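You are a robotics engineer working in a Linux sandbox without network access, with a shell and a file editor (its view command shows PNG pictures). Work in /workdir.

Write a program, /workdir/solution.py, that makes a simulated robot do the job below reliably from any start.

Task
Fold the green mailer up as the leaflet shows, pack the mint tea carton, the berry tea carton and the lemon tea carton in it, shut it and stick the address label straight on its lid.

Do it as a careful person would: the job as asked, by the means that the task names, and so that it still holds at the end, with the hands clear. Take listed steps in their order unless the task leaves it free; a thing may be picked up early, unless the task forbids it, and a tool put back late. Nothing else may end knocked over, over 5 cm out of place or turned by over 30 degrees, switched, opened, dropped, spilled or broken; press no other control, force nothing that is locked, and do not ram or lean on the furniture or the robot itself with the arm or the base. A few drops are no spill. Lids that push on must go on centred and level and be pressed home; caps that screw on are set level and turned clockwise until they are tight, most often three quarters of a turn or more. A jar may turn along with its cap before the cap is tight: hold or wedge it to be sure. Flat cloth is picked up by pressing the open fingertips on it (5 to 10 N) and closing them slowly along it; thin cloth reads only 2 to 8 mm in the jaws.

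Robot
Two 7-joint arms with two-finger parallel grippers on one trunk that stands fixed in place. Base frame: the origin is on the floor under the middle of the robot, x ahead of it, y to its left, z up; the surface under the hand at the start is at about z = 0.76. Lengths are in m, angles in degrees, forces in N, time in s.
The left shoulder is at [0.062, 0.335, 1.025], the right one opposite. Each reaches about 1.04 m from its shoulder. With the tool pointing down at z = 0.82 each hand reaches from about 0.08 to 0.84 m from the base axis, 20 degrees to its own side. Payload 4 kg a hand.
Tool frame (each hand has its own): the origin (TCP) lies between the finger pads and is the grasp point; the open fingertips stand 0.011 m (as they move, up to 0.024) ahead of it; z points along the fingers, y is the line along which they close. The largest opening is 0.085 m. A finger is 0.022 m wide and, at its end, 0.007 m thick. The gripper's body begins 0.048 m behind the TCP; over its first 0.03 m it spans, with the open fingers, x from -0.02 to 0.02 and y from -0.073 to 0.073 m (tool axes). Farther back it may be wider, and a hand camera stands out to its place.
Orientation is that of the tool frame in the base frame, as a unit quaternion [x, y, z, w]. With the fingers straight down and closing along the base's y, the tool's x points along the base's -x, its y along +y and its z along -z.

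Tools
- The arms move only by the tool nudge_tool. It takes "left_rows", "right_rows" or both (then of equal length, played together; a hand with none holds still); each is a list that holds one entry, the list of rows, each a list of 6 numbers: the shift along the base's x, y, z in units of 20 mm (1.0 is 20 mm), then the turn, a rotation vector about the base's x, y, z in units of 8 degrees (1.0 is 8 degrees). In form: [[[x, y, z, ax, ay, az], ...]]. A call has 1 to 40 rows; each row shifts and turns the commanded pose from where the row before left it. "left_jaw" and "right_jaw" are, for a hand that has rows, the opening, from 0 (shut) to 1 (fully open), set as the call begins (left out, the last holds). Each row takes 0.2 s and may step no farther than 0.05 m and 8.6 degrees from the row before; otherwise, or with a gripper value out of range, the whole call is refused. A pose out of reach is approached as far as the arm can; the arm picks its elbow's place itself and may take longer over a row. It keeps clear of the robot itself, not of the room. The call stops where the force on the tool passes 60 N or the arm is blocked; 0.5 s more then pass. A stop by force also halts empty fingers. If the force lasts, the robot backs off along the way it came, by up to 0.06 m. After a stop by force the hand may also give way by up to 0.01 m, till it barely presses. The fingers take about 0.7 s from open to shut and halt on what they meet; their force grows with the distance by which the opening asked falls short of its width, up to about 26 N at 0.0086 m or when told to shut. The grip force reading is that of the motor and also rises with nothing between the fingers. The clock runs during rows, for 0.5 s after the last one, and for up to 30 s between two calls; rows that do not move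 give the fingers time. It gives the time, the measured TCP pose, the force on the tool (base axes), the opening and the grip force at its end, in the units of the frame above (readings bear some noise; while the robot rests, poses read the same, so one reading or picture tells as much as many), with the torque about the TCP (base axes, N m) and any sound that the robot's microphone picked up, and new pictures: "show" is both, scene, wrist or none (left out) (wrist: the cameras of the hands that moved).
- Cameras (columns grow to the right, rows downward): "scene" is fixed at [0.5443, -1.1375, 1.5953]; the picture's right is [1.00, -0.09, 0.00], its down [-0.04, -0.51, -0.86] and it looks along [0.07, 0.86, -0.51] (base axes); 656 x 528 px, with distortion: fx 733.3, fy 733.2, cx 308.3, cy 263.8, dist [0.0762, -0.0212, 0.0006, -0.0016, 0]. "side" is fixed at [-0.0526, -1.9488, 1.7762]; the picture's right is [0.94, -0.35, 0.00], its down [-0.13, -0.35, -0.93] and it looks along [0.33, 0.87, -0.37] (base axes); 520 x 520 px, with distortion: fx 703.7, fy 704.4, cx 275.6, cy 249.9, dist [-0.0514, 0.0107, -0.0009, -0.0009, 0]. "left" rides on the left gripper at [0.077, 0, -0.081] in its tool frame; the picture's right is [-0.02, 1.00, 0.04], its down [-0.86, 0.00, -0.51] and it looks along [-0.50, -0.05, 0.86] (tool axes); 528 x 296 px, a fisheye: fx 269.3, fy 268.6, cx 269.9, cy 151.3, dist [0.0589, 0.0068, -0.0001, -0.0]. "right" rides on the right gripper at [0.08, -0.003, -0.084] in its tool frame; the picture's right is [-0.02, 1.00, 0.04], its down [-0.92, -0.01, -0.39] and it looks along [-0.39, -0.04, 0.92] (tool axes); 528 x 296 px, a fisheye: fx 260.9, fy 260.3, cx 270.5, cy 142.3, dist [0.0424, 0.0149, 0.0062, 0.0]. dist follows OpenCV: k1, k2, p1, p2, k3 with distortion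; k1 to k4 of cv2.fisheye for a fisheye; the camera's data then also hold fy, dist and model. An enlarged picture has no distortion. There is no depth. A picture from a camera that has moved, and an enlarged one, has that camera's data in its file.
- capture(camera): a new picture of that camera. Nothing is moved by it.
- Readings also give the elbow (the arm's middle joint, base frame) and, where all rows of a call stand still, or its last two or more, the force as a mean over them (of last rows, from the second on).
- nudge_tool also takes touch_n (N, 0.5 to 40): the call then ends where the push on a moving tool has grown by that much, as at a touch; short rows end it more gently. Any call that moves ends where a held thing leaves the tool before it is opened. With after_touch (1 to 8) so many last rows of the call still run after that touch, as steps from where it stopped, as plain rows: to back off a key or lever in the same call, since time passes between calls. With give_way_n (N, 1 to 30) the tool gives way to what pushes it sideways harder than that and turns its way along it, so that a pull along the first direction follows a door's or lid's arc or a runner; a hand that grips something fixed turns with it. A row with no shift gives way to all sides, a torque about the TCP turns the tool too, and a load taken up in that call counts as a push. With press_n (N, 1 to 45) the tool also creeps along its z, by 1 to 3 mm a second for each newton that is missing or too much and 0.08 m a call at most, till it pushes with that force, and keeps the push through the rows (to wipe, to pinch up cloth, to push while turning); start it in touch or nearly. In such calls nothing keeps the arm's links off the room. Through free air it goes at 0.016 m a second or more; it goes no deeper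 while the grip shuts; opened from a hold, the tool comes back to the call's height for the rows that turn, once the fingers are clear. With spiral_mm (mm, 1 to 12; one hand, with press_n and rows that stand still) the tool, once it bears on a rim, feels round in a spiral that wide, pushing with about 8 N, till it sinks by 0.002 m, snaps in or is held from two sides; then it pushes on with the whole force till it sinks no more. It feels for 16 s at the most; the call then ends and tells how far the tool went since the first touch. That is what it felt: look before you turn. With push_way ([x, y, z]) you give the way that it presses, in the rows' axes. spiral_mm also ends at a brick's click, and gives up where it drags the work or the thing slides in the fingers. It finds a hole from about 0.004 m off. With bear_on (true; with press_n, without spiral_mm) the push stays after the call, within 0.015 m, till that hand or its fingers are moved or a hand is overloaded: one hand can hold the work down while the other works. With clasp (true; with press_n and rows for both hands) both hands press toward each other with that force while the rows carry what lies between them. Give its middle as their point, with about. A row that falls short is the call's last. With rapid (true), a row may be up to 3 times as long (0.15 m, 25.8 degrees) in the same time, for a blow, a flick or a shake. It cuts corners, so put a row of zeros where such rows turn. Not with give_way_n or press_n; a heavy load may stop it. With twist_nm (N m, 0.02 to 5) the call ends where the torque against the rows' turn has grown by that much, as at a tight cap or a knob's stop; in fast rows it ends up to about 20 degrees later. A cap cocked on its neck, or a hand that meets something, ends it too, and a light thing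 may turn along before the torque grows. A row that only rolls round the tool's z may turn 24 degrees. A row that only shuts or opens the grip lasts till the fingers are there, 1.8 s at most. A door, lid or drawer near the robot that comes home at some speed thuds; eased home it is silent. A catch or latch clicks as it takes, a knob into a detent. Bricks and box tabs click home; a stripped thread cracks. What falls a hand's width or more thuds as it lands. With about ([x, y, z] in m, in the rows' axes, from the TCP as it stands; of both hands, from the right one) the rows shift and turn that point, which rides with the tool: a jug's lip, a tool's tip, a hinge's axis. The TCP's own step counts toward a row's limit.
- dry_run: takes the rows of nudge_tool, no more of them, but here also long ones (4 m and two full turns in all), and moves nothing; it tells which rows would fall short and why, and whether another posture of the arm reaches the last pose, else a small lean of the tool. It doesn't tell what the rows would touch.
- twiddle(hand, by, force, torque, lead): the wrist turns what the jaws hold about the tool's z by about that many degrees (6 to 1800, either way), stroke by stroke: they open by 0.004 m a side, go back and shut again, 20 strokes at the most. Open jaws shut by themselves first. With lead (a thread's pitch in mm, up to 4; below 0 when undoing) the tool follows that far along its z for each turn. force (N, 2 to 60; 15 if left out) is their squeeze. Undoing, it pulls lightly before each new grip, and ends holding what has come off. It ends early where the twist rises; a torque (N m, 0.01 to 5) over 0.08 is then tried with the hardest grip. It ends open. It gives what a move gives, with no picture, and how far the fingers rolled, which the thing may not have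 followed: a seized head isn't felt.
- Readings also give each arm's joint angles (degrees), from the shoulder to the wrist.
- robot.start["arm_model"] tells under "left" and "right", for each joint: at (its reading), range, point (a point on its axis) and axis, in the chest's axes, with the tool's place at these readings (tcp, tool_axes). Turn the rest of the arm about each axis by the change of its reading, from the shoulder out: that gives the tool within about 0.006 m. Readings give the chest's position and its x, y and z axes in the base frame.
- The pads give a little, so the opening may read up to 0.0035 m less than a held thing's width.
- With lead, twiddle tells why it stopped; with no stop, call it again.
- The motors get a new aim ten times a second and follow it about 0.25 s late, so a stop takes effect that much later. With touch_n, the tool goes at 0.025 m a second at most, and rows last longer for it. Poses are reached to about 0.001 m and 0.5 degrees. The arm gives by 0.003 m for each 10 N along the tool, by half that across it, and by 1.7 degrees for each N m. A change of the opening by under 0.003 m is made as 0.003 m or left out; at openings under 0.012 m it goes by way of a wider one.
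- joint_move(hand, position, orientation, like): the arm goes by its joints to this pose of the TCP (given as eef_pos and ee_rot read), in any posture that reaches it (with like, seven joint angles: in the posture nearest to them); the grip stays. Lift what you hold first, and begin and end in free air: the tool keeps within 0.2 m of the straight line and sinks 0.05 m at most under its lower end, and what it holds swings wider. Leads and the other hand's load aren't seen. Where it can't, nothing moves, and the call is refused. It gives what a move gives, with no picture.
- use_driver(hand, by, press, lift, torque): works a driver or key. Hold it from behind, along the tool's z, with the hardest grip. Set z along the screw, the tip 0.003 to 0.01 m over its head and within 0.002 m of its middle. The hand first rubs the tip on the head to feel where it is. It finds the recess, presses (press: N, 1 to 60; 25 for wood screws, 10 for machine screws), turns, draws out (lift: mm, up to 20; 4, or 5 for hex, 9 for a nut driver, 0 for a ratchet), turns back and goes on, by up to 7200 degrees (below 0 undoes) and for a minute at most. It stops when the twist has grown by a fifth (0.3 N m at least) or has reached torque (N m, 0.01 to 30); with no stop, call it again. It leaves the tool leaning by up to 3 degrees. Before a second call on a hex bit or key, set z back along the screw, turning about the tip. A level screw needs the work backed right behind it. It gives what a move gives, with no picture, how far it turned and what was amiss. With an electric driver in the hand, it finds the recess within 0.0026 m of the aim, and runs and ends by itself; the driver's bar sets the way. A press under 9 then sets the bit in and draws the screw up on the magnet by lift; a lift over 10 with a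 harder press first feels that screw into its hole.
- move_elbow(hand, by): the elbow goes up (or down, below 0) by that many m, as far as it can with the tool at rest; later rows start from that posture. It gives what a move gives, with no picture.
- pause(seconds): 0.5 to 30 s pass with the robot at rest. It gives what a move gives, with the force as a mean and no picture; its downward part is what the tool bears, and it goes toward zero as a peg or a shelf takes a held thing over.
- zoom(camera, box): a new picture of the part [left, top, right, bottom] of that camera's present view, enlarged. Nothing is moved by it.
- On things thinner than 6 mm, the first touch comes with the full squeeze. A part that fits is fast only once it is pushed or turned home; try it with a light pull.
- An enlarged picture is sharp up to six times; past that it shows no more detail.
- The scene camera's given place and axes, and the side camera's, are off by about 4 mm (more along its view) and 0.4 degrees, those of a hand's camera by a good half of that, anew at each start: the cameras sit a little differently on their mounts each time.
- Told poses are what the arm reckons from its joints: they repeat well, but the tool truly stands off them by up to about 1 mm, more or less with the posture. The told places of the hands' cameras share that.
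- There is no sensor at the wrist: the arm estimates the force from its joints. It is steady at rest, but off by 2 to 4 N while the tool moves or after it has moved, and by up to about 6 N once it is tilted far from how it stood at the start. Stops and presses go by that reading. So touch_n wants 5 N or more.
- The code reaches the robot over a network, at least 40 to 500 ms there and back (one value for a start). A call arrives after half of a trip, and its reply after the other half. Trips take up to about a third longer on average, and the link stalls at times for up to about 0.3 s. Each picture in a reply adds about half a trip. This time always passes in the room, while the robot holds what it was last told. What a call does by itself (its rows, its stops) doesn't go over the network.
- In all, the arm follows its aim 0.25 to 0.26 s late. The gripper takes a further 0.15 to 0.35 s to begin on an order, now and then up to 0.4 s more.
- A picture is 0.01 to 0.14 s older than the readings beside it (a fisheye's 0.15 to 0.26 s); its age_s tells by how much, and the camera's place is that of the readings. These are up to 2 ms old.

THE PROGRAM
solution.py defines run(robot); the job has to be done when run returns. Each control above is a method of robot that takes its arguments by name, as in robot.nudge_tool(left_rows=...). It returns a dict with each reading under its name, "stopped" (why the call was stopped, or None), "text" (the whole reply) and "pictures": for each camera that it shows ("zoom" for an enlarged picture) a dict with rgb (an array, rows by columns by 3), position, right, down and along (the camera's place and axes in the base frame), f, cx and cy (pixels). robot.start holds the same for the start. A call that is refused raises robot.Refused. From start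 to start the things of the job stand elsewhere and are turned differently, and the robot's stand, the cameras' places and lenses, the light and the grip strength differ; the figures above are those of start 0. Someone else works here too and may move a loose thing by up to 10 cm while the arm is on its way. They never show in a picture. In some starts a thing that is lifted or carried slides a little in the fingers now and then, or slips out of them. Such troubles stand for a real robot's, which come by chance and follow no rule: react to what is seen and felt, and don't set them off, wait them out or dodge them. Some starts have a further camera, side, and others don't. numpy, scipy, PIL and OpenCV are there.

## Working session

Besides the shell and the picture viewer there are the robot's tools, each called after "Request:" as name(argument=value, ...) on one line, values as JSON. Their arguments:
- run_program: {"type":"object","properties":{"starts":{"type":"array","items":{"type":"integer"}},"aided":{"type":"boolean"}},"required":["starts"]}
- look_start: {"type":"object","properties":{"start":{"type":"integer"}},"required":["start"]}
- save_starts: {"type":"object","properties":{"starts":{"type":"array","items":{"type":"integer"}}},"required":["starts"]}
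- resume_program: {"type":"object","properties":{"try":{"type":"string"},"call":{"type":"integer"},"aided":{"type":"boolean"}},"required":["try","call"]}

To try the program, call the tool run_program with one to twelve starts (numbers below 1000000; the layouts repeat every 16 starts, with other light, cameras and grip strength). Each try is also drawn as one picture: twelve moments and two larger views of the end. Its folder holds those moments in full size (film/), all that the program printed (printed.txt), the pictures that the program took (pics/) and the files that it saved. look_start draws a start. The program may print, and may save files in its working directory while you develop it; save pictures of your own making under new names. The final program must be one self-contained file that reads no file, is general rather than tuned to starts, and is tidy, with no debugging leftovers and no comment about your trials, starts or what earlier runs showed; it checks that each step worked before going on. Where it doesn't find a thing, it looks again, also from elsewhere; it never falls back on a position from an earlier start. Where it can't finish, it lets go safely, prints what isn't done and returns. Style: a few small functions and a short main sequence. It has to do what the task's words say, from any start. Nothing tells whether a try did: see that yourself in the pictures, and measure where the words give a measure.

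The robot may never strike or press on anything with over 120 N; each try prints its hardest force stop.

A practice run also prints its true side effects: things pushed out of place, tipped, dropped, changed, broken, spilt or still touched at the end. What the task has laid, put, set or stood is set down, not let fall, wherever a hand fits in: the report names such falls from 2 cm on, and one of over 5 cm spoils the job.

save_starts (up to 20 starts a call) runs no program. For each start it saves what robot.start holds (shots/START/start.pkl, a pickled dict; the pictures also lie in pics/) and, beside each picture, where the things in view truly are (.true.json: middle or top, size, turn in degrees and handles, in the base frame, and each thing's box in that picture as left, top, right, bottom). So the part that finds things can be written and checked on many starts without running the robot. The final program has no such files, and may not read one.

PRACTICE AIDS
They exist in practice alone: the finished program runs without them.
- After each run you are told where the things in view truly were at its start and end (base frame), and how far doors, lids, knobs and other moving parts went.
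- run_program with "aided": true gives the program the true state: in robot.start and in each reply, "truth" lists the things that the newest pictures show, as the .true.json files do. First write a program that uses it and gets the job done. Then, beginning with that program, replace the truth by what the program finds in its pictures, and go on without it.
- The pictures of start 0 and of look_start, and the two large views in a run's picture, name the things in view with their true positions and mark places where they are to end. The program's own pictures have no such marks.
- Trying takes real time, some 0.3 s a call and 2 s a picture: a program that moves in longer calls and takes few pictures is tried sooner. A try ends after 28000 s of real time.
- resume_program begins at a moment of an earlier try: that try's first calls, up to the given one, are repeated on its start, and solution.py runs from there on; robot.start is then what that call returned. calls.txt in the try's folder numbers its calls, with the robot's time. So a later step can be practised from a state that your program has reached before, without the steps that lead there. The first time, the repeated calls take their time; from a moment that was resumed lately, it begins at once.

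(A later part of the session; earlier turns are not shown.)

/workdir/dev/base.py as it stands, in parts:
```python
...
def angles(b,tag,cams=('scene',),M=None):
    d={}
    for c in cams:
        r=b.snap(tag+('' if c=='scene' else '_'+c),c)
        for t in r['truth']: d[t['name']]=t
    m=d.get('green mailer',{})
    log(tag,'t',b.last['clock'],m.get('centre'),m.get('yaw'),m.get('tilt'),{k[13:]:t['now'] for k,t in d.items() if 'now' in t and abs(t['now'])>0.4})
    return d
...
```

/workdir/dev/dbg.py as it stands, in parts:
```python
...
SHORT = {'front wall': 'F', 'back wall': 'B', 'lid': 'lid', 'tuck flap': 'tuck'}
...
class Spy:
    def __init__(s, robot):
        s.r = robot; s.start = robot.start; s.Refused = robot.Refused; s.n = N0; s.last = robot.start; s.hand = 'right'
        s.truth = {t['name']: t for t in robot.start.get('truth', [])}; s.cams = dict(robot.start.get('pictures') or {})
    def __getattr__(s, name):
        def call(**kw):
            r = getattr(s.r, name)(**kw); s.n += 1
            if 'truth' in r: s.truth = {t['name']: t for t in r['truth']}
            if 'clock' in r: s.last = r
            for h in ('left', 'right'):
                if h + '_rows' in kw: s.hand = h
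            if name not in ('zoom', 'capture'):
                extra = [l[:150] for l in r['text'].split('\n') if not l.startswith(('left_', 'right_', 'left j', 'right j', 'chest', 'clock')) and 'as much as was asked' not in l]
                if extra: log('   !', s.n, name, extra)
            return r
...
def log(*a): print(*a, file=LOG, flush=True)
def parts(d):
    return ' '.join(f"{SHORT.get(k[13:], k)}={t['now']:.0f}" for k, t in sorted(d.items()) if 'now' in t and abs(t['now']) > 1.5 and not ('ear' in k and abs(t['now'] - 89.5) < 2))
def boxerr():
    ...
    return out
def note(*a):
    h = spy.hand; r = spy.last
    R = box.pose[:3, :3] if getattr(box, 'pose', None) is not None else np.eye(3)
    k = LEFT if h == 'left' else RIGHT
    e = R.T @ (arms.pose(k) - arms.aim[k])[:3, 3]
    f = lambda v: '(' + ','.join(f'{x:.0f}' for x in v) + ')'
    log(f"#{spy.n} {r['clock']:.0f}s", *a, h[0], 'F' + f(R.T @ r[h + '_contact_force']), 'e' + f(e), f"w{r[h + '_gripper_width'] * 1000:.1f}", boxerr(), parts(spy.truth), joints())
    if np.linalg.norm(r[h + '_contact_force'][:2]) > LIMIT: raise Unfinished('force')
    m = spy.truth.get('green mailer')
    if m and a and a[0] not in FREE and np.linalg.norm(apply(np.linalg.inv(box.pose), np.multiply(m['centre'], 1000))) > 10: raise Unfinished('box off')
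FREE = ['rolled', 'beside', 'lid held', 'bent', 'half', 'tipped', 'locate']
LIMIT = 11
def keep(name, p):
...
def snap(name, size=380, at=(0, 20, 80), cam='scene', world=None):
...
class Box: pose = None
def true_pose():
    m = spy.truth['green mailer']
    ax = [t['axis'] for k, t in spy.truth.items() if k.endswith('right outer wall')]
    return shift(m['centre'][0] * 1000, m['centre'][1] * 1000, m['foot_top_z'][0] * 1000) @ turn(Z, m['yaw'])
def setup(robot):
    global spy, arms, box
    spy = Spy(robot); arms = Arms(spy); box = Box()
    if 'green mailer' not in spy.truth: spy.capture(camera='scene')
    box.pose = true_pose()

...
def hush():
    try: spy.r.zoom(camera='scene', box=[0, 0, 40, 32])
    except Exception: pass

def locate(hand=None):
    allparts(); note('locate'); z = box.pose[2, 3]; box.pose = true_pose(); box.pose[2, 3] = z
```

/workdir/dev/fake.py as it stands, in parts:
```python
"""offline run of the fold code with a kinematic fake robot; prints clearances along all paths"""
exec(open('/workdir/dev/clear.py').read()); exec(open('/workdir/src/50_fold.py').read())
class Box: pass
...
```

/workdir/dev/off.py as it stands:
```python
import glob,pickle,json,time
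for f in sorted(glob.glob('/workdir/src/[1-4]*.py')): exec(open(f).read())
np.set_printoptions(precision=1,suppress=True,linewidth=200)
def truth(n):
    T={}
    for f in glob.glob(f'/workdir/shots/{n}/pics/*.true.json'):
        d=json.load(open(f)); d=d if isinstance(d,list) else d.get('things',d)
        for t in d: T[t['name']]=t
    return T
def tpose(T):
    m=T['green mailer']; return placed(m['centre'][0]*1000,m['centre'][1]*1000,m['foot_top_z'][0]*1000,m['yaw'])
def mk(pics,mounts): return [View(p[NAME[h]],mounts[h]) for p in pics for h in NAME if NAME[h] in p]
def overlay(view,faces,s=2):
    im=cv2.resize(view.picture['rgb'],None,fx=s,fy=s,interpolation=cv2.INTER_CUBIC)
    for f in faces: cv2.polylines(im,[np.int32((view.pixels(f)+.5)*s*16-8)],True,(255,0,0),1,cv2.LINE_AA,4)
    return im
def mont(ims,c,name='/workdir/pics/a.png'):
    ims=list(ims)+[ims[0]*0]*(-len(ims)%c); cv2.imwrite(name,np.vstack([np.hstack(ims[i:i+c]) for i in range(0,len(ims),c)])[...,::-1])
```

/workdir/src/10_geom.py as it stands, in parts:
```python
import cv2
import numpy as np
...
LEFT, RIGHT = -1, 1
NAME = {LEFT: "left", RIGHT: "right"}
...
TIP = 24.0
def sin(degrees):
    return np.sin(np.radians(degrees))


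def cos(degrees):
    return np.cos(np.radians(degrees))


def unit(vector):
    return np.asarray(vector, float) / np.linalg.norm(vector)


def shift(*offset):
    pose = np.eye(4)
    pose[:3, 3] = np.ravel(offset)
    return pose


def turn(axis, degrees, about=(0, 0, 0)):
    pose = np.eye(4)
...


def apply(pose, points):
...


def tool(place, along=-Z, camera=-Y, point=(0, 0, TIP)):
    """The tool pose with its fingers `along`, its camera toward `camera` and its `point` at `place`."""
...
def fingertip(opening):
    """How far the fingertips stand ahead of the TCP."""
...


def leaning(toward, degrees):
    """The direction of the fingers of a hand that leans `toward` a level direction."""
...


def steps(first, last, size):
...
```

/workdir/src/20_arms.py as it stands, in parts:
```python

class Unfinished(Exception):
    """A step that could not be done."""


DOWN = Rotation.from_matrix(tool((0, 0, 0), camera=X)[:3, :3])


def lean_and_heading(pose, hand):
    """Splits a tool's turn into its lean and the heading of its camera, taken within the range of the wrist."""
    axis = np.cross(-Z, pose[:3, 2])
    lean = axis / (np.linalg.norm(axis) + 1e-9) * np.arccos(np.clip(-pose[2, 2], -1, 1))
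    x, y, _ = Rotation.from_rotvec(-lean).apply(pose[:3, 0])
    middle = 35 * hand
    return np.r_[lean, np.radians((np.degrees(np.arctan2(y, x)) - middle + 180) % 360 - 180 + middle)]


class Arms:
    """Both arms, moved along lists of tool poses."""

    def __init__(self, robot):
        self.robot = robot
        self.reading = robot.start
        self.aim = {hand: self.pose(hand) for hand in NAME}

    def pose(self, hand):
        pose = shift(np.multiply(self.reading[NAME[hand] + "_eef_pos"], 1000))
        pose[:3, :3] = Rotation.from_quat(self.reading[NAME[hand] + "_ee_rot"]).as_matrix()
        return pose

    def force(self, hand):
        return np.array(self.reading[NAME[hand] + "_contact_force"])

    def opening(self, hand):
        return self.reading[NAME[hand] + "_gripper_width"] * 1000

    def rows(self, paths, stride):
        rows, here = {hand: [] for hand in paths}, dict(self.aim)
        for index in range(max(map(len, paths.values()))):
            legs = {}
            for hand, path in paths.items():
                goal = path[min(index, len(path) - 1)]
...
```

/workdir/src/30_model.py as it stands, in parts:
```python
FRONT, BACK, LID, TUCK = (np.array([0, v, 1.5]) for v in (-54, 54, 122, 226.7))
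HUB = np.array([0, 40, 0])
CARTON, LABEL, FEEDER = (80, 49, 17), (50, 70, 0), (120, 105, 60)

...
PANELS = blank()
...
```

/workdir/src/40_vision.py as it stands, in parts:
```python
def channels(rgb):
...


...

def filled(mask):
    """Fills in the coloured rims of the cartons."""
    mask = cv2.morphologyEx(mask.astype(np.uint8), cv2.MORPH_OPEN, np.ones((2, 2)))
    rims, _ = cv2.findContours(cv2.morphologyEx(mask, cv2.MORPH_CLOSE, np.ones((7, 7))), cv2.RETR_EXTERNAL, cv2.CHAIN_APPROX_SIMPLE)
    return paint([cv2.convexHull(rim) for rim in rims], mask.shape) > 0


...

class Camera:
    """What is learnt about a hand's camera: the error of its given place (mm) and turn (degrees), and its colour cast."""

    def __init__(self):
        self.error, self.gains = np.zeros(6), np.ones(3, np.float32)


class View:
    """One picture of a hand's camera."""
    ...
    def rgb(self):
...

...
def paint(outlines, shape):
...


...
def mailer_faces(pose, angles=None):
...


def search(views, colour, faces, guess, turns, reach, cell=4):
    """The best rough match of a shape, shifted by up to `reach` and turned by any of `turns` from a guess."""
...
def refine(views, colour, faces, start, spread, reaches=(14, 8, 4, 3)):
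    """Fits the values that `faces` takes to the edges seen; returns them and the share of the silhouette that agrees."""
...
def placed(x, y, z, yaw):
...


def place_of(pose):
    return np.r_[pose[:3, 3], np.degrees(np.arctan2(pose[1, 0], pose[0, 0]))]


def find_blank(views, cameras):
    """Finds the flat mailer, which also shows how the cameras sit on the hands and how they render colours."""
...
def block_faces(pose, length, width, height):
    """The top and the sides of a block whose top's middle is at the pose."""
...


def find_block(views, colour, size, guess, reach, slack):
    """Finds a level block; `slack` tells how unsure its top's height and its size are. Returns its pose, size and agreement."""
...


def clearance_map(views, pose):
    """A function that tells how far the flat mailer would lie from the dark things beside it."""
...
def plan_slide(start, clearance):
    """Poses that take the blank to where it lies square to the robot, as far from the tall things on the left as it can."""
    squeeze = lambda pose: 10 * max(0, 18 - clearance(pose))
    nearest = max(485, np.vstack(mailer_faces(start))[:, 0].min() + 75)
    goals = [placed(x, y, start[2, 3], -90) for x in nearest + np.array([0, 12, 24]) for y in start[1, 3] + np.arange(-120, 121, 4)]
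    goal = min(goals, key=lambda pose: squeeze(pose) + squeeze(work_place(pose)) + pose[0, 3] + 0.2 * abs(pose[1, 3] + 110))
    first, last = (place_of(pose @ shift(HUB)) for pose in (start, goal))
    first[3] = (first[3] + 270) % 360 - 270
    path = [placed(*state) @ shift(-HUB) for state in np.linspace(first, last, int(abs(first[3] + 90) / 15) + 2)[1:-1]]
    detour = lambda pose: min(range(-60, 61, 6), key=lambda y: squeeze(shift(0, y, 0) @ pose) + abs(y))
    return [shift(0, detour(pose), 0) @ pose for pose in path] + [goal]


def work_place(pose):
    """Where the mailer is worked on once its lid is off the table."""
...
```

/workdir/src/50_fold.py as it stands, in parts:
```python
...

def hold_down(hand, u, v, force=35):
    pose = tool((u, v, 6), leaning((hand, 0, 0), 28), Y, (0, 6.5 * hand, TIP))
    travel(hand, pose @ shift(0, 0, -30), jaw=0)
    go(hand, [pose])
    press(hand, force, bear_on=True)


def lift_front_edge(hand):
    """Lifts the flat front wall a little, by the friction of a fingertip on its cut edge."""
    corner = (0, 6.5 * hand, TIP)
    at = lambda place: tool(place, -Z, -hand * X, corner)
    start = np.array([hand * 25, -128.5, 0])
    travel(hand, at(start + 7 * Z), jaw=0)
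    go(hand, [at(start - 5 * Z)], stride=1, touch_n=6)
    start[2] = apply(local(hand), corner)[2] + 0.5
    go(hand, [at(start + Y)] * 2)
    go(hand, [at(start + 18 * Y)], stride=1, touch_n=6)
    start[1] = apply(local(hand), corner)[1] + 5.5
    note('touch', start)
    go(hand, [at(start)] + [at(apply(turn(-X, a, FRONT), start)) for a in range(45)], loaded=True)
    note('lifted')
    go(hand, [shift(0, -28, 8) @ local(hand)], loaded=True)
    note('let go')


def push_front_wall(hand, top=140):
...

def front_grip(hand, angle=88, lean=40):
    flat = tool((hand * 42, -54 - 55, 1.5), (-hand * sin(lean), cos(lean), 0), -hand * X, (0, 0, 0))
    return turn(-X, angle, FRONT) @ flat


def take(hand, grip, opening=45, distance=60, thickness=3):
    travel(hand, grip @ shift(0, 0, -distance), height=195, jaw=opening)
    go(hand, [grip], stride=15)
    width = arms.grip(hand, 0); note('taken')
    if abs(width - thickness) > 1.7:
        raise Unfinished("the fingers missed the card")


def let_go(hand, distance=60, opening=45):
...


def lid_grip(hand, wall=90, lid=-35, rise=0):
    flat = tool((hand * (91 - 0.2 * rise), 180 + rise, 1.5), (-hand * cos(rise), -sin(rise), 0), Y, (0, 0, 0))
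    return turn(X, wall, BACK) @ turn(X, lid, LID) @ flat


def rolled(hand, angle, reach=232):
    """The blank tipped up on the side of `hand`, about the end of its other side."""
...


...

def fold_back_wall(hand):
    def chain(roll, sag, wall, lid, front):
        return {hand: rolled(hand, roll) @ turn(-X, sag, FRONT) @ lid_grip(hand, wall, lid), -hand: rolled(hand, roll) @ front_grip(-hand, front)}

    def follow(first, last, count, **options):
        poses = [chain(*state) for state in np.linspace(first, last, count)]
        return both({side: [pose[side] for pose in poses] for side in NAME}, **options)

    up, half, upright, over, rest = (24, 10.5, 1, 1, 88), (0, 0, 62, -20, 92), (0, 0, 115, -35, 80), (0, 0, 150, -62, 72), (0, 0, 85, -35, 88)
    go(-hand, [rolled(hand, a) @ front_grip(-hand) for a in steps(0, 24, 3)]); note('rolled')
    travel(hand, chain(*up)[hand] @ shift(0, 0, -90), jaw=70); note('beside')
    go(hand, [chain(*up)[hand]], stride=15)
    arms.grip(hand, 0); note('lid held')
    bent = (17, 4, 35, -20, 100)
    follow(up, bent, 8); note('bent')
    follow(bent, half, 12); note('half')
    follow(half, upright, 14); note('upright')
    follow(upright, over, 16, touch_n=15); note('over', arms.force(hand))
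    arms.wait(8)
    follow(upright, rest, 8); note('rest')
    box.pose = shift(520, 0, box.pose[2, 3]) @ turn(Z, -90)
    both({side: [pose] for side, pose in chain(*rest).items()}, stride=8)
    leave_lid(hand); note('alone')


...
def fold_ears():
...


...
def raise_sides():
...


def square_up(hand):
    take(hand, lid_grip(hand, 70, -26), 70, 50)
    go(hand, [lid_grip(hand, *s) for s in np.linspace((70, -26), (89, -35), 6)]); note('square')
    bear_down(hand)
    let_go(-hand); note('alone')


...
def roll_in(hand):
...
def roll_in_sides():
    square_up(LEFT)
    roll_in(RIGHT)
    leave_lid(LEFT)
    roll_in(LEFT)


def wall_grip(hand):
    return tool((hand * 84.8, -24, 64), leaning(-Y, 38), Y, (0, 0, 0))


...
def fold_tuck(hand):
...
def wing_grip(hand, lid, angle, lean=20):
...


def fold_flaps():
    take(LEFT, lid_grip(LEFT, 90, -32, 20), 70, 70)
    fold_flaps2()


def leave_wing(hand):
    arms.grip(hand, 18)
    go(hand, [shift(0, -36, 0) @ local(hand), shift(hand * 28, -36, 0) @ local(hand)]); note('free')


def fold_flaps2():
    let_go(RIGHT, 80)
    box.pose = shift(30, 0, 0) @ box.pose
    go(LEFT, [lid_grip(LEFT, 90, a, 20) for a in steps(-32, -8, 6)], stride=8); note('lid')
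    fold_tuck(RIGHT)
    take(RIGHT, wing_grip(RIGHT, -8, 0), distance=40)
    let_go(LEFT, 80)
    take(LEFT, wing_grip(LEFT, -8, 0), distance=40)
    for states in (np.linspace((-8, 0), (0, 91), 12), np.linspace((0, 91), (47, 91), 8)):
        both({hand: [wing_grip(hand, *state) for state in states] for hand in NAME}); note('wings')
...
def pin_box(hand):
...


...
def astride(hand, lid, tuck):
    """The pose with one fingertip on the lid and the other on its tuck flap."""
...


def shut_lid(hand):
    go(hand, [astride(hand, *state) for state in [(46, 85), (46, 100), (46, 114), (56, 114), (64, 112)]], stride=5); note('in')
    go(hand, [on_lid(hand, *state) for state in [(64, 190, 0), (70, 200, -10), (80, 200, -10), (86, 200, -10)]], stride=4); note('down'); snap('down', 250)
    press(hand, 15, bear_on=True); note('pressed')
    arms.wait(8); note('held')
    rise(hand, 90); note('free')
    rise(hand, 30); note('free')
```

```bash
cd /workdir && python3 - <<'E'
s=open('src/40_vision.py').read()
a=s.index('def filled'); b=s.index('class Camera')
s=s[:a]+'''def framed(hue, leeway):
    """The test for a pale panel in a frame of that hue, as on the top of a tea carton."""
    def panels(rgb):
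        hues, saturations, _ = channels(cv2.cvtColor(rgb, cv2.COLOR_RGB2HSV))
        frame = (np.abs((hues - hue + 180) % 360 - 180) < leeway) & (saturations > (0.42 if hue < 90 else 0.12))
        least, found = rgb.min(axis=2), []
        for level in np.percentile(least, 99) * np.array([0.45, 0.55, 0.65, 0.75]):
            for blob in cv2.findContours(np.uint8(least > level), cv2.RETR_LIST, cv2.CHAIN_APPROX_SIMPLE)[0]:
                if 150 < -cv2.contourArea(blob, True) < 20000:
                    hull = cv2.convexHull(blob)
                    inner = paint([hull], frame.shape)
                    if frame[cv2.dilate(inner, np.ones((7, 7))) > inner].mean() > 0.4:
                        found.append(hull)
        return paint(found, frame.shape) > 0
    return panels


CARTONS = {"mint": framed(165, 50), "berry": framed(325, 42), "lemon": framed(48, 18)}


'''+s[b:]
open('src/40_vision.py','w').write(s)
E
sed -i 's/(80, 49, 17), (50/(71, 40, 0), (50/' src/30_model.py; sed -i '/path\[-1\]/d;/feeder.,p/d' /tmp/v6.py; python3 /tmp/v6.py | tr -s ' '
```

```text
 m [-1.3 0.1 -4.1 0.5] [-10.3 -8.9] 0.71 [ 2.1 1.4 -3.4 0.3] [-10.8 -10. ] 1.0
 b [-0.7 0.4 -5.5 -0.2] [-10.1 -9.1] 0.92 [ 1.6 1.3 -4.6 -0. ] [-10.1 -9.2] 0.92
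 l [-1.9 0.4 -4.8 0.9] [-9.3 -7. ] 0.56 [ 1.2 0.6 -3.6 0.5] [-8.5 -9.5] 0.73
 m [ 3.2 0.9 -5.5 0.4] [-6.9 -6.4] 0.85 [ 3.8 -3.6 -6.2 0.2] [-7.5 -7.7] 0.92
 b [ 0.3 -0.4 -3.4 -1.6] [-7.6 -4.7] 0.81 [ 1.3 -1.8 -4.3 -0.7] [-8.3 -8.7] 0.9
 l [ 1.5 1.4 -4.9 0.3] [-5.6 -6.1] 0.82 [ 2.2 -2.6 -5.7 -0.3] [-7.8 -8.1] 1.0
 m [ 1.1 -1.1 3.4 -0.1] [-13.6 -9.8] 0.59 [ 1.2 1.7 3.4 -0.6] [-14. -11.3] 0.85
 b [-2. -1.5 3.6 -0.7] [-12.5 -11.5] 0.5 [-2. -1.5 3.6 -0.7] [-14. -11.] 0.0
 l [ 0.6 -0.8 0.1 -0.7] [-7.3 -8.8] 0.68 [ 4. 2.1 0.3 -0.1] [-12. -11.3] 1.0
 m [-1.1 -0.1 0.8 0.3] [-9.8 -9.6] 0.59 [ 2.9 1.4 0.8 -0.7] [-11. -9.1] 0.3
 b [ 0.7 -0.7 -1.5 0.2] [-9.9 -9.3] 0.8 [ 3.1 -8.9 -1.5 0.8] [-10.5 -9.2] 0.55
 l [ 0.2 -0.5 -1.1 -0.2] [-8.9 -7.6] 0.93 [ 0.2 0.9 -0.7 -0.6] [ -8.2 -10.2] 0.83
 m [-1.8 -0.7 -2.2 0.6] [-8.8 -8.5] 0.83 [ 0.2 -2.3 -2.4 0.7] [-9.4 -9.6] 1.0
 b [-2.6 -0.6 -1.6 0.8] [-9.2 -9.5] 0.77 [-0.3 -1.5 -1.8 0.5] [-9.8 -9.8] 1.0
 l [-1.8 1.5 -4.5 0.1] [-6.7 -6.7] 0.56 [ 1.3 -2.9 -4.5 0.2] [-8.6 -8.9] 1.0
 m [-0.8 -0.7 -2. 0. ] [-7.3 -8. ] 0.87 [ 9. -62.9 -2.2 31.2] [-6.2 -6.1] 0.33
 b [ 0.6 0.2 -4.6 -0.1] [-5.8 -8. ] 0.67 [ 0.4 -1.8 -4.9 0.2] [-7.2 -7.9] 1.0
 l [ 0.9 0.4 -3.9 0.5] [-4.4 -4.1] 0.91 [-2.5 0.4 -3.7 0.4] [-3.4 -8.2] 0.85
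```

```bash
cd /workdir && cp -r src /tmp/src_old && python3 - <<'E'
s=open('src/20_arms.py').read()
a=s.index('DOWN = ')
s='''

class Unfinished(Exception):
    """A step did not work."""


class Slipped(Unfinished):
    """A held thing has left the fingers."""


DOWN = Rotation.from_matrix(tool((0, 0, 0), camera=X)[:3, :3])


def lean_and_heading(pose, near):
    """Splits a tool's turn into its lean and the heading of its camera, taken within half a turn of `near`."""
    axis = np.cross(-Z, pose[:3, 2])
    lean = axis / (np.linalg.norm(axis) + 1e-9) * np.arccos(np.clip(-pose[2, 2], -1, 1))
    heading = bearing(Rotation.from_rotvec(-lean).apply(pose[:3, 0]))
    return np.r_[lean, np.radians(wrap(heading, near))]


def row(first, last):
    spin = Rotation.from_matrix(last[:3, :3] @ first[:3, :3].T).as_rotvec(degrees=True)
    return np.r_[(last[:3, 3] - first[:3, 3]) / 20, spin / 8]


def advance(pose, step):
    moved = shift(step[:3] * 20) @ pose
    moved[:3, :3] = Rotation.from_rotvec(step[3:] * 8, degrees=True).as_matrix() @ pose[:3, :3]
    return moved


def shoulder(hand):
    return np.array([62, -335 * hand, 1025])


def within_reach(hand, pose):
    """Leans a pose toward the shoulder as far as the arm's length demands."""
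    inward = shoulder(hand) - pose[:3, 3]
    poses = [turn(np.cross(Z, inward), angle, pose[:3, 3]) @ pose for angle in range(30)]
    return next((pose for pose in poses if np.linalg.norm(apply(pose, (0, 0, -309)) - shoulder(hand)) < 715), pose)


class Arms:
    """Both arms, moved along lists of tool poses, and their cameras."""

    def __init__(self, robot):
        self.robot, self.reading = robot, robot.start
        self.aim = {hand: self.pose(hand) for hand in NAME}
        self.holding = {hand: False for hand in NAME}
        self.cameras = {hand: Camera() for hand in NAME}

    def pose(self, hand):
        pose = shift(np.multiply(self.reading[NAME[hand] + "_eef_pos"], 1000))
        pose[:3, :3] = Rotation.from_quat(self.reading[NAME[hand] + "_ee_rot"]).as_matrix()
        return pose

    def force(self, hand):
        return np.array(self.reading[NAME[hand] + "_contact_force"])

    def opening(self, hand):
        return self.reading[NAME[hand] + "_gripper_width"] * 1000

    def track(self, paths, stride):
        """Splits the paths into steps that are short enough for one row each."""
        track = [self.aim]
        for goals in zip(*paths.values()):
            start = track[-1]
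            legs = {hand: row(start[hand], goal) for hand, goal in zip(paths, goals)}
            count = int(max(max(np.linalg.norm(leg[:3]) * 20 / stride, np.linalg.norm(leg[3:])) for leg in legs.values()) - 1e-6) + 1
            track += [{hand: advance(start[hand], leg * (n + 1) / count) for hand, leg in legs.items()} for n in range(count)]
        return track[1:]

    def move_both(self, paths, stride=30, jaw=None, loaded=False, **options):
        """Follows the paths together and tells whether a touch ended the motion.

        The rows start from the measured pose, or from the last aim where the hand is `loaded` on purpose."""
        if not loaded:
            self.aim.update({hand: self.pose(hand) for hand in paths})
        if jaw is not None:
            options.update({NAME[hand] + "_jaw": float(min(jaw / 85, 1)) for hand in paths})
            self.holding.update(dict.fromkeys(paths, False))
        track = self.track(paths, stride)
        while track:
            legs = list(zip([self.aim] + track, track[:40]))
            rows = {NAME[hand] + "_rows": [[row(a[hand], b[hand]).tolist() for a, b in legs]] for hand in paths}
            self.reading = self.robot.nudge_tool(**rows, **options)
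            stop = self.reading["stopped"]
            self.aim.update({hand: self.pose(hand) for hand in paths} if stop or "press_n" in options else legs[-1][1])
            if "out of reach" in self.reading["text"]:
                raise Unfinished("a hand could not reach its place")
            if stop and "left the tool" in stop:
                if any(self.holding[hand] for hand in paths):
                    raise Slipped("it slipped out of the fingers")
            elif stop and "touch_n" in options:
                return True
            elif stop:
                raise Unfinished("something is in a hand's way")
            track = track[int(re.search(r"in row (\\d+)", self.reading["text"])[1]) if stop else 40:]
        return False

    def move(self, hand, path, **options):
        return self.move_both({hand: path}, **options)

    def route(self, hand, goal, height, count=24):
        """The way to a pose: up to `height`, across while the wrist turns within its range, and down."""
        start = self.pose(hand)
        wound = bearing(start[:3, 3] - shoulder(hand)) + hand * self.reading[NAME[hand] + "_joint angles"][6]
        ends = [np.r_[lean_and_heading(pose, near), pose[:2, 3], max(pose[2, 3], height)] for pose, near in ((start, wound), (goal, 35 * hand))]
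        path = []
        for state in np.linspace(*ends, count):
            path.append(shift(state[4:]))
            path[-1][:3, :3] = (Rotation.from_rotvec(state[:3]) * Rotation.from_rotvec(state[3] * Z) * DOWN).as_matrix()
        return path + [goal]

    def travel(self, goals, height, **options):
        self.move_both({hand: self.route(hand, goal, height) for hand, goal in goals.items()}, **options)

    def grip(self, hand, opening):
        self.move(hand, [self.aim[hand]], jaw=opening, loaded=True)
        self.holding[hand] = self.opening(hand) > opening + 0.2 and self.reading[NAME[hand] + "_grasp_force"] > 3
        return self.opening(hand)

    def wait(self, seconds):
        self.reading = self.robot.pause(seconds=seconds)

    def look(self, *hands):
        self.wait(0.5)
        return [View(self.robot.capture(camera=NAME[hand])["pictures"][NAME[hand]], self.cameras[hand]) for hand in hands]
'''
s=s.replace("count=24","count=9")
open('src/20_arms.py','w').write(s)
s=open('src/10_geom.py').read()
s=s.replace("import cv2","import re\n\nimport cv2").replace("def unit(",'''def bearing(vector):
    return np.degrees(np.arctan2(vector[1], vector[0]))


def wrap(degrees, near=0, period=360):
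    return (degrees - near + period / 2) % period - period / 2 + near


def unit(''').rstrip()+'\n'
open('src/10_geom.py','w').write(s)
s=open('src/40_vision.py').read()
s=s.replace("np.degrees(np.arctan2(pose[1, 0], pose[0, 0]))","bearing(pose[:, 0])").replace("(first[3] + 270) % 360 - 270","wrap(first[3], -90)")
open('src/40_vision.py','w').write(s)
E
cat > src/45_common.py <<'E'


class Mailer:
    """What is known of the mailer: its pose and the angles of its creases."""

    def __init__(self):
        self.pose, self.angles = placed(540, 0, 760, -90), {}

    @property
    def table(self):
        return self.pose[2, 3]

    def locate(self, views, *loose):
        """Measures the pose anew, and with it the angles of the `loose` creases."""
        bent = lambda values: {**self.angles, **dict(zip(loose, values[4:]))}
        faces = lambda values: mailer_faces(placed(*values[:4]), bent(values))
        guess = self.pose
        for _ in range(3):
            start = np.r_[place_of(guess), [self.angles.get(name, 0) for name in loose]]
            values, agreement = refine(views, green, faces, start, [10, 10, 0.01, 5] + [10] * len(loose))
            seen('mailer', views, faces(values), agreement, placed(*values[:4]), dict(zip(loose, values[4:])))
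            if agreement > 0.6:
                self.pose, self.angles = placed(*values[:4]), bent(values)
                return True
            guess = search(views, green, lambda pose: mailer_faces(pose, self.angles), guess, range(-30, 31, 6), 132)
        return False


def both(paths, **options):
    return arms.move_both({hand: [box.pose @ pose for pose in path] for hand, path in paths.items()}, **options)


def go(hand, path, **options):
    """Moves a hand along poses given in the mailer's frame."""
    return both({hand: path}, **options)


def travel(hand, pose, height=130, **options):
    arms.travel({hand: box.pose @ pose}, box.table + height, **options)


def local(hand):
    return np.linalg.inv(box.pose) @ arms.pose(hand)


def back_off(hand, distance=60):
    arms.move(hand, [arms.pose(hand) @ shift(0, 0, -distance)])


def rise(hand, distance=60, **options):
    return arms.move(hand, [shift(0, 0, distance) @ arms.pose(hand)], **options)


def downward(hand):
    """The way to press straight down: its slant makes up for the way the arm gives."""
    return unit(0.35 * unit((shoulder(hand) - arms.pose(hand)[:3, 3]) * (1, 1, 0)) - Z).tolist()


def press(hand, force, **options):
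    arms.move(hand, [arms.pose(hand)] * 8, press_n=force, push_way=downward(hand), **options)


def lookout(hand, v=0):
    return tool((hand * 165, v, 205), leaning(hand * X, 20), hand * X)


def find_mailer(hands, *loose):
    """Looks at the mailer with the free hands, from other places too if need be."""
    for v in (10, -70, 70):
        arms.travel({hand: box.pose @ lookout(hand, v) for hand in hands}, box.table + 190, jaw=85)
        if box.locate(arms.look(*hands), *loose):
            return
    raise Unfinished("the mailer was not seen in the shape that it should have by now")


def persist(step, *arguments, tries=3):
    """Repeats a step until its own checks pass."""
    for left in reversed(range(tries)):
        try:
            return step(*arguments)
        except Unfinished as trouble:
            log('   RETRY', step.__name__, trouble)
            if not left:
                raise


def survey():
    """Finds the flat mailer and returns the views of the table."""
    for x, y in ((530, 0), (470, 60), (590, -60)):
        views = []
        for side, camera in ((135, Y), (200, -Y)):
            arms.travel({hand: tool((x, y - hand * side, 1020), -Z, hand * camera) for hand in NAME}, 1000, jaw=85)
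            views += arms.look(*NAME)
        pose = find_blank(views, arms.cameras)
        if pose is not None:
            box.pose = pose; seen('mailer', views, mailer_faces(pose), 1, pose)
            return views
    raise Unfinished("the flat mailer was not found")


def feel_table(hand, place):
    """Touches the flat card to learn the table's height."""
    pose = tool(place, -Z, -hand * X)
    travel(hand, shift(0, 0, 16) @ pose, jaw=0)
    if not go(hand, [shift(0, 0, -12) @ pose], stride=1, touch_n=6):
        raise Unfinished("the table was not felt")
    box.pose[2, 3] = apply(arms.pose(hand), (0, 0, TIP))[2] - 3; note('felt')


def slide_blank(path, hand=RIGHT):
    """Presses the open fingertips on the blank and draws it along the path."""
    half_turn = wrap(-90 - place_of(box.pose)[3]) / 2
    heading = 60 - half_turn - place_of(box.pose)[3]
    hold = tool(HUB + 3 * Z, -Z, np.array([cos(heading), sin(heading), 0]), (0, 0, fingertip(85)))
    travel(hand, shift(0, 0, 15) @ hold, jaw=85)
    go(hand, [shift(0, 0, -12) @ hold], stride=2, touch_n=6); note('touch')
    hold = local(hand)
    arms.move(hand, [arms.pose(hand)] * 4 + [pose @ hold for pose in path], stride=7, press_n=12, push_way=downward(hand))
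    box.pose = path[-1]; note('slid')
    rise(hand)


def square_blank():
    views = survey()
    path = plan_slide(box.pose, clearance_map(views, box.pose)); log('   goal', place_of(path[-1]))
    slide_blank(path)
    feel_table(RIGHT, (0, -30, 0))
    find_mailer(NAME)
    if np.abs(place_of(np.linalg.inv(path[-1]) @ box.pose) / (12, 12, 20, 4)).max() > 1:
        raise Unfinished("the flat mailer did not follow the fingers")
    return views
E
python3 - <<'E'
s=open('/workdir/src/50_fold.py').read()
s='\n\n'+s[s.index('def hold_down'):]
def cut(s,name):
    a=s.index('def '+name+'('); b=s.find('\ndef ',a); return s[:a]+(s[b+1:] if b>0 else '')
def rep(s,name,new):
    a=s.index('def '+name+'('); b=s.find('\ndef ',a); return s[:a]+new.strip('\n')+'\n'+('\n\n'+s[b+1:] if b>0 else '')
for n in ('both','press','wall_grip','fold_flaps2'): s=cut(s,n)
s=rep(s,'lift_front_edge','''
def lift_front_edge(hand):
    """Lifts the flat front wall a little, by the friction of a fingertip on its cut edge."""
    corner = (0, 6.5 * hand, TIP)
    at = lambda place: tool(place, -Z, -hand * X, corner)
    feel_table(hand, (hand * 25, -64, 0))
    start = np.array([hand * 25, -129, 0.7])
    go(hand, [shift(0, 0, 10) @ local(hand), at(start + 10 * Z), at(start), at(start)])
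    if not go(hand, [at(start + 18 * Y)], stride=1, touch_n=6):
        raise Unfinished("the front wall's edge was not felt")
    start[1] = apply(local(hand), corner)[1] + 5.5; note('touch', start)
    go(hand, [at(start)] + [at(apply(turn(-X, a, FRONT), start)) for a in range(45)], loaded=True); note('lifted')
    go(hand, [shift(0, -28, 8) @ local(hand)], loaded=True); note('let go')
''')
s=s.replace("def front_grip",'''def fold_front_wall():
    hand = RIGHT if box.pose[1, 3] > -30 else LEFT
    hold_down(-hand, 0, 35)
    lift_front_edge(hand)
    push_front_wall(hand)
    rise(-hand, 100)
    box.angles["front"] = 80
    find_mailer(NAME, "front")
    if box.angles["front"] < 65:
        raise Unfinished("the front wall does not stand up")


def front_grip''')
s=s.replace("lid_grip(hand, wall, lid), -hand","lid_grip(hand, wall, lid, 5), -hand").replace("lid=-35, rise=0","lid=-35, rise=15")
s=s.replace("""    go(-hand, [rolled(hand, a) @ front_grip(-hand) for a in steps(0, 24, 3)])""","""    take(-hand, front_grip(-hand))
    go(-hand, [rolled(hand, a) @ front_grip(-hand) for a in steps(0, 24, 3)])""")
s=s.replace("shift(0, 0, -90), jaw=70","shift(0, 0, -70), jaw=70").replace("box.pose = shift(520, 0, box.pose[2, 3]) @ turn(Z, -90)","box.pose = work_place(box.pose)")
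s=s.replace("""def take(hand, grip, opening=45, distance=60, thickness=3):
    travel(hand, grip @ shift(0, 0, -distance), height=195, jaw=opening)
    go(hand, [grip], stride=15)
""","""def take(hand, grip, opening=45, distance=60, thickness=3, beside=0):
    travel(hand, grip @ shift(beside, 0, -distance), height=195, jaw=opening)
    go(hand, [grip @ shift(0, 0, -distance), grip], stride=15)
""")
s=s.replace("take(hand, lid_grip(hand, 70, -26), 70, 50)","take_lid(hand, 70, -26)")
s=rep(s,'leave_lid','''
def past_wing(grip):
    """The way from a grip on the lid out along the lid's plane, so that the wrist goes no farther to the side."""
    return [grip @ shift(-4, 0, -14), grip @ shift(72, 0, -35)]


def take_lid(hand, wall, lid):
    grip = lid_grip(hand, wall, lid)
    travel(hand, past_wing(grip)[1], height=215, jaw=70)
    go(hand, [past_wing(grip)[0], grip], stride=12)
    pinch(hand)


def leave_lid(hand):
    arms.grip(hand, 70)
    arms.move(hand, past_wing(arms.pose(hand)))
    rise(hand, 50)
''')
s=rep(s,'take','''
def pinch(hand, thickness=3):
    width = arms.grip(hand, 0); note('taken')
    if abs(width - thickness) > 1.7:
        raise Unfinished("the fingers missed the card")


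def take(hand, grip, opening=45, distance=60):
    travel(hand, grip @ shift(0, 0, -distance), height=195, jaw=opening)
    go(hand, [grip], stride=15)
    pinch(hand)
''')
s=rep(s,'fold_flaps','''
def fold_flaps():
    take_lid(LEFT, 90, box.angles["lid"])
    go(LEFT, [lid_grip(LEFT, 90, a) for a in steps(box.angles["lid"], -8, 6)], stride=8); note('lid')
    fold_tuck(RIGHT)
    take(RIGHT, wing_grip(RIGHT, -8, 0), distance=40)
    arms.grip(LEFT, 45)
    go(LEFT, [shift(-20, 0, 0) @ local(LEFT)])
    take(LEFT, wing_grip(LEFT, -8, 0), distance=40)
    swing = lambda *ends: both({hand: [wing_grip(hand, *state) for state in np.linspace(*ends, 12)] for hand in NAME}, stride=8)
    swing((-8, 0), (0, 91)); note('wings')
    y = box.pose[1, 3] / 2
    box.pose = placed(560, y, box.table, bearing((360, y)) - 90)
    swing((0, 91), (47, 91)); note('wings')
    leave_wing(LEFT)
    box.pose = box.pose @ shift(0, 2, 0)
    travel(LEFT, astride(LEFT, 42, 48), height=195, jaw=50); note('astride')
    leave_wing(RIGHT)
''')
s=s.replace("""    roll_in(LEFT)
""","""    roll_in(LEFT)
    for hand in NAME:
        let_go(hand, 70, 25)
    box.angles = {name: 90 for name in PANELS} | {"lid": -30, "tuck": 0, ("wing", LEFT): 0, ("wing", RIGHT): 0}
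""")
s=s.replace("def shut_lid(hand):\n","def shut_lid(hand=LEFT):\n    pin_box(-hand)\n").replace("; snap('down', 250)","").replace("""    rise(hand, 90); note('free')
    rise(hand, 30); note('free')
""","""    rise(hand)
    rise(-hand); note('free')
    box.angles = {name: 90 for name in PANELS}
    find_mailer(NAME, "lid")
""").replace("def fold_back_wall(hand)","def fold_back_wall(hand=LEFT)")
open('/workdir/src/50_fold.py','w').write(s)
E
cat > src/60_pack.py <<'E'


def over_carton(carton, height):
    """The left hand with its fingertips `height` above a carton's top, closing across its width."""
    heading = wrap(place_of(carton)[3], -70, 180)
    return within_reach(LEFT, tool(carton[:3, 3] + height * Z, -Z, np.array([cos(heading), sin(heading), 0]), (0, 0, fingertip(55))))


def spot_carton(name, views, guess, reach, slack=2):
    pose, size, agreement = find_block(views, CARTONS[name], CARTON, guess, reach, (slack, 3))
    seen(name + ' tea carton', views, block_faces(pose, *size, 0), agreement, pose, size)
    return (pose, size[0] * 0.68) if agreement > 0.5 else (None, None)


def find_carton(name):
    """Searches the table for a carton and ends with the left hand right above it."""
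    for x, y in ((540, 330), (540, 200), (660, 400), (420, 400), (540, 30)):
        guess = placed(x, y + box.pose[1, 3], box.table + 25, -90)
        for height, reach in ((200, 270), (100, 132), (100, 132), (100, 132)):
            arms.travel({LEFT: over_carton(guess, height)}, box.table + (260 if height > 100 else 150), jaw=85)
            pose, width = spot_carton(name, arms.look(LEFT), guess, reach)
            if pose is None:
                break
            if height == 100 and np.linalg.norm((pose - guess)[:2, 3]) < 20:
                return pose, width
            guess = pose
    raise Unfinished(f"the {name} tea carton was not found")


def pick_carton(name):
    carton, width = find_carton(name)
    arms.move(LEFT, [over_carton(carton, 40), over_carton(carton, 8)], jaw=width + 9)
    arms.move(LEFT, [over_carton(carton, -30)], stride=2, touch_n=6); note('down', apply(local(LEFT), (0, 0, 20)))
    rise(LEFT, 3)
    grasped = arms.grip(LEFT, width - 5); note('grasped', width, arms.reading['left_grasp_force'])
    if not arms.holding[LEFT]:
        raise Unfinished(f"the fingers missed the {name} tea carton")


def pack_carton(name, layer):
    pick_carton(name)
    above = tool((0, 4, 110), -Z, -Y, (0, 0, 0))
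    travel(LEFT, above, height=125); note('above')
    views = arms.look(*NAME)
    box.locate(views[1:], "lid")
    carton, _ = spot_carton(name, views[:1], shift(arms.pose(LEFT)[:3, 3] - 6 * Z), 30, 4)
    go(LEFT, [above, shift(0, 0, 17 * layer - 78) @ above], stride=10); note('low')
    if not rise(LEFT, -22, stride=1.5, touch_n=5):
        raise Unfinished(f"the {name} tea carton found no footing")
    note('set', local(LEFT)[:3, 3])
    arms.grip(LEFT, arms.opening(LEFT) + 7)
    go(LEFT, [shift(0, 0, 50) @ above], stride=15)
    spot_carton(name, arms.look(LEFT), box.pose @ shift(0, 4, 20 + 17 * layer), 30)


def pack_cartons():
    find_mailer(NAME, "lid")
    for layer, name in enumerate(CARTONS):
        pack_carton(name, layer)
    find_mailer(NAME, "lid")


def spot_label(views, guess, reach, slack=2):
    pose, size, agreement = find_block(views, white, LABEL, guess, reach, (slack, 0.5))
    seen('address label', views, block_faces(pose, *size, 0), agreement, pose, size)
    return placed(*pose[:3, 3], wrap(place_of(pose)[3], place_of(guess)[3], 180)) if agreement > 0.5 else None


def find_label(views):
    """Finds the label where it stands out against its dark feeder."""
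    feeder, *_ = find_block(views, black, FEEDER, shift(540, box.pose[1, 3] - 330, box.table + 60), 210, (1, 1))
    label, views = placed(feeder[0, 3] - 55, feeder[1, 3], box.table + 75, -90), []
    for back, height in ((130, 80), (100, 55)):
        eye = apply(label, (0, -back, height))
        arms.travel({RIGHT: tool(eye - 45 * Y, -Z, Y)}, box.table + 170, jaw=85)
        views += arms.look(RIGHT)
        label = spot_label(views, label, 120)
        if label is None:
            raise Unfinished("the address label was not found")
    return label


def label_grip(slant, tilt=0):
    """A grip on the corner of the label's free end, in the label's frame."""
    outward = np.array([cos(slant), -sin(slant), 0])
    return tool((13, -23, 0), leaning(outward, 90 - tilt), np.cross(Z, outward))


def pick_label(label, slant):
    grip = label @ label_grip(slant, 12)
    arms.travel({RIGHT: label @ shift(45 * cos(slant), -45 * sin(slant), 0) @ label_grip(slant, 12)}, box.table + 160, jaw=22); note('pre')
    arms.move(RIGHT, [grip], stride=8)
    arms.grip(RIGHT, 0); note('gripped')
    arms.move(RIGHT, [shift(10 * Z - 25 * label[:3, 1]) @ grip], stride=3)


def fingers_on_label(u, v, height):
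    return LABEL_PLACE @ tool((u, v, height), -Z, -X)


def stick_label(views):
    label = find_label(views)
    slant = np.clip(place_of(label)[3] + 118, 0, 45)
    pick_label(label, slant)
    shown = LABEL_PLACE @ shift(-25, 0, 70)
    travel(RIGHT, shown @ label_grip(slant), height=140); note('shown')
    views = arms.look(LEFT)
    box.locate(views)
    label = spot_label(views, box.pose @ shown, 30)
    grip = label_grip(slant)
    tilt = 3 + bearing((48 + 38 * cos(slant) + 58 * sin(slant), 33))
    laid = LABEL_PLACE @ turn(-grip[:3, 0], tilt, (-25, 35, 0)) @ grip
    go(RIGHT, [shift(0, 0, 20) @ laid, shift(0, 0, 1.5) @ laid], stride=6); note('laid')
    travel(LEFT, fingers_on_label(-16, 27, 8), height=160, jaw=0)
    arms.grip(RIGHT, 8)
    press(LEFT, 12, bear_on=True); note('pressed')
    go(RIGHT, [shift(25 * cos(slant), -25 * sin(slant), 4) @ laid], stride=2)
    back_off(RIGHT)
    for u, v in ((12, 25), (12, 8), (-12, 8), (-12, -8), (12, -8), (12, -25), (-12, -25)):
        rise(LEFT, 20)
        go(LEFT, [fingers_on_label(u, v, 10), fingers_on_label(u, v, 2)])
        press(LEFT, 12)
    rise(LEFT)
    find_mailer(NAME, "lid")
    spot_label(arms.look(*NAME), box.pose @ LABEL_PLACE, 60)
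E
sed -i 's/^HUB = .*/&\nLABEL_PLACE = shift(20, 2, 70)/' src/30_model.py
python3 - <<'E'
s=open('/workdir/dev/dbg.py').read()
s=s.replace("box = Box()\n    if 'green mailer' not in spy.truth: spy.capture(camera='scene')\n    box.pose = true_pose()","box = Mailer()")
s=s[:s.index("def locate(")]
s=s.replace("    if np.linalg.norm(r[h + '_contact_force'][:2]) > LIMIT","    if np.linalg.norm(r[h + '_contact_force'][:2]) > LIMIT").replace("LIMIT = 11","LIMIT = 22").replace("> 10: raise Unfinished('box off')","> 16: raise Abort('box off')").replace("raise Unfinished('force')","raise Abort('force')")
s=s.replace("    hush()\n","    pickle.dump(SEEN, open('seen.pkl', 'wb')); pickle.dump(STATES, open('states.pkl', 'wb'))\n")
s=s.replace("def note(*a):\n","def note(*a):\n    remember()\n")
s+='''
class Abort(Exception): pass
SEEN = []; STATES = {}
def remember():
    STATES[spy.n] = (place_of(box.pose).tolist(), {k: float(v) for k, v in box.angles.items()}, {h: (c.error.tolist(), c.gains.tolist()) for h, c in arms.cameras.items()}, {h: bool(v) for h, v in arms.holding.items()})
def restore(st):
    box.pose, box.angles = placed(*st[0]), st[1]; arms.holding = st[3]
    for h, (e, g) in st[2].items(): arms.cameras[h].error, arms.cameras[h].gains = np.array(e), np.float32(g)
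def seen(name, views, faces, q, pose, more=''):
    t = spy.all.get('green mailer' if name == 'mailer' else name); e = ''
    if t:
        T = placed(t['centre'][0] * 1000, t['centre'][1] * 1000, t['foot_top_z'][name != 'mailer'] * 1000, t['yaw']); e = place_of(np.linalg.inv(T) @ pose); e[3] = wrap(e[3], 0, 180)
        e = f"err {e} tilt {t['tilt']}" + ('' if name == 'mailer' else f" size {t['size'][0] * 1000:.0f}x{t['size'][1] * 1000:.0f}")
    if isinstance(more, dict): more = ' '.join(f'{k}={v:.0f}' for k, v in more.items()) + ' | ' + parts(spy.all)
    log(f'#{spy.n} [{len(SEEN)}] see {name[:7]} q={q:.2f}', place_of(pose if name == 'mailer' else np.linalg.inv(box.pose) @ pose), e, more)
    SEEN.append((name, [(v.picture, v.camera.error, v.camera.gains) for v in views], faces, pose, dict(spy.all), dict(box.angles)))
'''
s=s.replace("            if 'clock' in r:","            if name in ('nudge_tool', 'pause'): s.all = {}\n            s.all.update(s.truth)\n            if 'clock' in r:").replace("s.hand = 'right'\n","s.hand = 'right'; s.all = {}\n",1)
s=s.replace("""not ('ear' in k and abs(t['now'] - 89.5) < 2))""","""not (k[13:] not in SHORT and 81 < t['now'] < 99))""")
open('/workdir/dev/dbg.py','w').write(s)
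E
cat > dev/x1.py <<'E'
def main():
    views = persist(square_blank)
    fold_front_wall()
    fold_back_wall()
    fold_ears()
    raise_sides()
    roll_in_sides()
    pack_cartons()
    fold_flaps()
    shut_lid()
    stick_label(views)
E
./mk.sh x1
```

```text
(no output)
```

Request:
run_program(starts=[20], aided=true)

```text
start 20: the program ran to its end; ended at 111 s after 41 calls; force stops 0; side effects: none; picture: runs/040_start20/film.png
truly, at the start (base frame, m): green mailer middle [0.508, -0.015, 0.769], turned -87.0 degrees; mint tea carton middle [0.686, 0.309, 0.784], turned -83.0 degrees; green mailer inside top [0.512, -0.014, 0.77], turned -87.0 degrees; berry tea carton middle [0.533, 0.317, 0.784], turned 121.0 degrees; lemon tea carton middle [0.619, 0.327, 0.784], turned 86.0 degrees; address label middle [0.482, -0.356, 0.843], turned -75.0 degrees; green mailer right front ear middle [0.427, -0.127, 0.769], turned to -0.0 degrees (shut 90.0, open 0.0); green mailer front wall middle [0.421, -0.019, 0.769], turned to 0.0 degrees (shut 90.0, open 0.0); green mailer right outer wall middle [0.514, -0.137, 0.769], turned to -0.0 degrees (shut 90.0, open 0.0); green mailer right wall top middle [0.516, -0.174, 0.769], turned to 0.0 degrees (shut 90.0, open 0.0); green mailer right inner wall middle [0.517, -0.211, 0.769], turned to 0.0 degrees (shut 90.0, open 0.0); green mailer right back ear middle [0.6, -0.119, 0.769], turned to 0.0 degrees (shut 90.0, open 0.0); green mailer back wall middle [0.596, -0.011, 0.769], turned to -0.0 degrees (shut 90.0, open 0.0); green mailer left inner wall middle [0.499, 0.182, 0.769], turned to 0.0 degrees (shut 90.0, open 0.0); green mailer left front ear middle [0.417, 0.09, 0.769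], turned to -0.0 degrees (shut 90.0, open 0.0); tea carton board middle [0.606, 0.322, 0.771], turned 88.0 degrees
truly, at the end (base frame, m): green mailer middle [0.486, -0.02, 0.769], turned -89.0 degrees; mint tea carton middle [0.686, 0.309, 0.784], turned -83.0 degrees; green mailer inside top [0.49, -0.02, 0.77], turned -89.0 degrees; berry tea carton middle [0.533, 0.317, 0.784], turned 121.0 degrees; lemon tea carton middle [0.619, 0.327, 0.784], turned 86.0 degrees; address label middle [0.482, -0.356, 0.843], turned -75.0 degrees; green mailer left wall top middle [0.484, 0.139, 0.769], turned to -0.0 degrees (shut 90.0, open 0.0); green mailer right wall top middle [0.488, -0.18, 0.769], turned to -0.0 degrees (shut 90.0, open 0.0); green mailer left inner wall middle [0.483, 0.176, 0.769], turned to -0.0 degrees (shut 90.0, open 0.0); green mailer right inner wall middle [0.489, -0.217, 0.769], turned to -0.0 degrees (shut 90.0, open 0.0); green mailer left outer wall middle [0.484, 0.102, 0.769], turned to 0.0 degrees (shut 90.0, open 0.0); green mailer right outer wall middle [0.488, -0.143, 0.769], turned to -0.0 degrees (shut 90.0, open 0.0); label feeder middle [0.528, -0.343, 0.805], turned -75.0 degrees; green mailer left back ear middle [0.571, 0.09, 0.769], turned to 0.0 degrees (shut 90.0, open 0.0); green mailer right back ear middle [0.574, -0.128, 0.769], turned to 0.0 degrees (shut 90.0, open 0.0); green mailer left front ear middle [0.398, 0.087, 0.769], turned to 0.0 degrees (shut 90.0, open 0.0)
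truly, parts that move: green mailer right front ear turns from 90 (shut) to 0 (open) degrees: -0 at the start, -0 to -0 on the way, 0 at the end; green mailer front wall turns from 90 (shut) to 0 (open) degrees: 0 at the start, 0 to 0.1 on the way, 0 at the end; green mailer right outer wall turns from 90 (shut) to 0 (open) degrees: -0 at the start, -0 to -0 on the way, -0 at the end; green mailer right wall top turns from 90 (shut) to 0 (open) degrees: 0 at the start, 0 to 0 on the way, -0 at the end; green mailer right inner wall turns from 90 (shut) to 0 (open) degrees: 0 at the start, 0 to 0 on the way, -0 at the end; green mailer right back ear turns from 90 (shut) to 0 (open) degrees: 0 at the start, 0 to 0 on the way, 0 at the end; green mailer back wall turns from 90 (shut) to 0 (open) degrees: -0 at the start, -0 to -0 on the way, 0 at the end; green mailer left inner wall turns from 90 (shut) to 0 (open) degrees: 0 at the start, 0 to 0 on the way, -0 at the end
```

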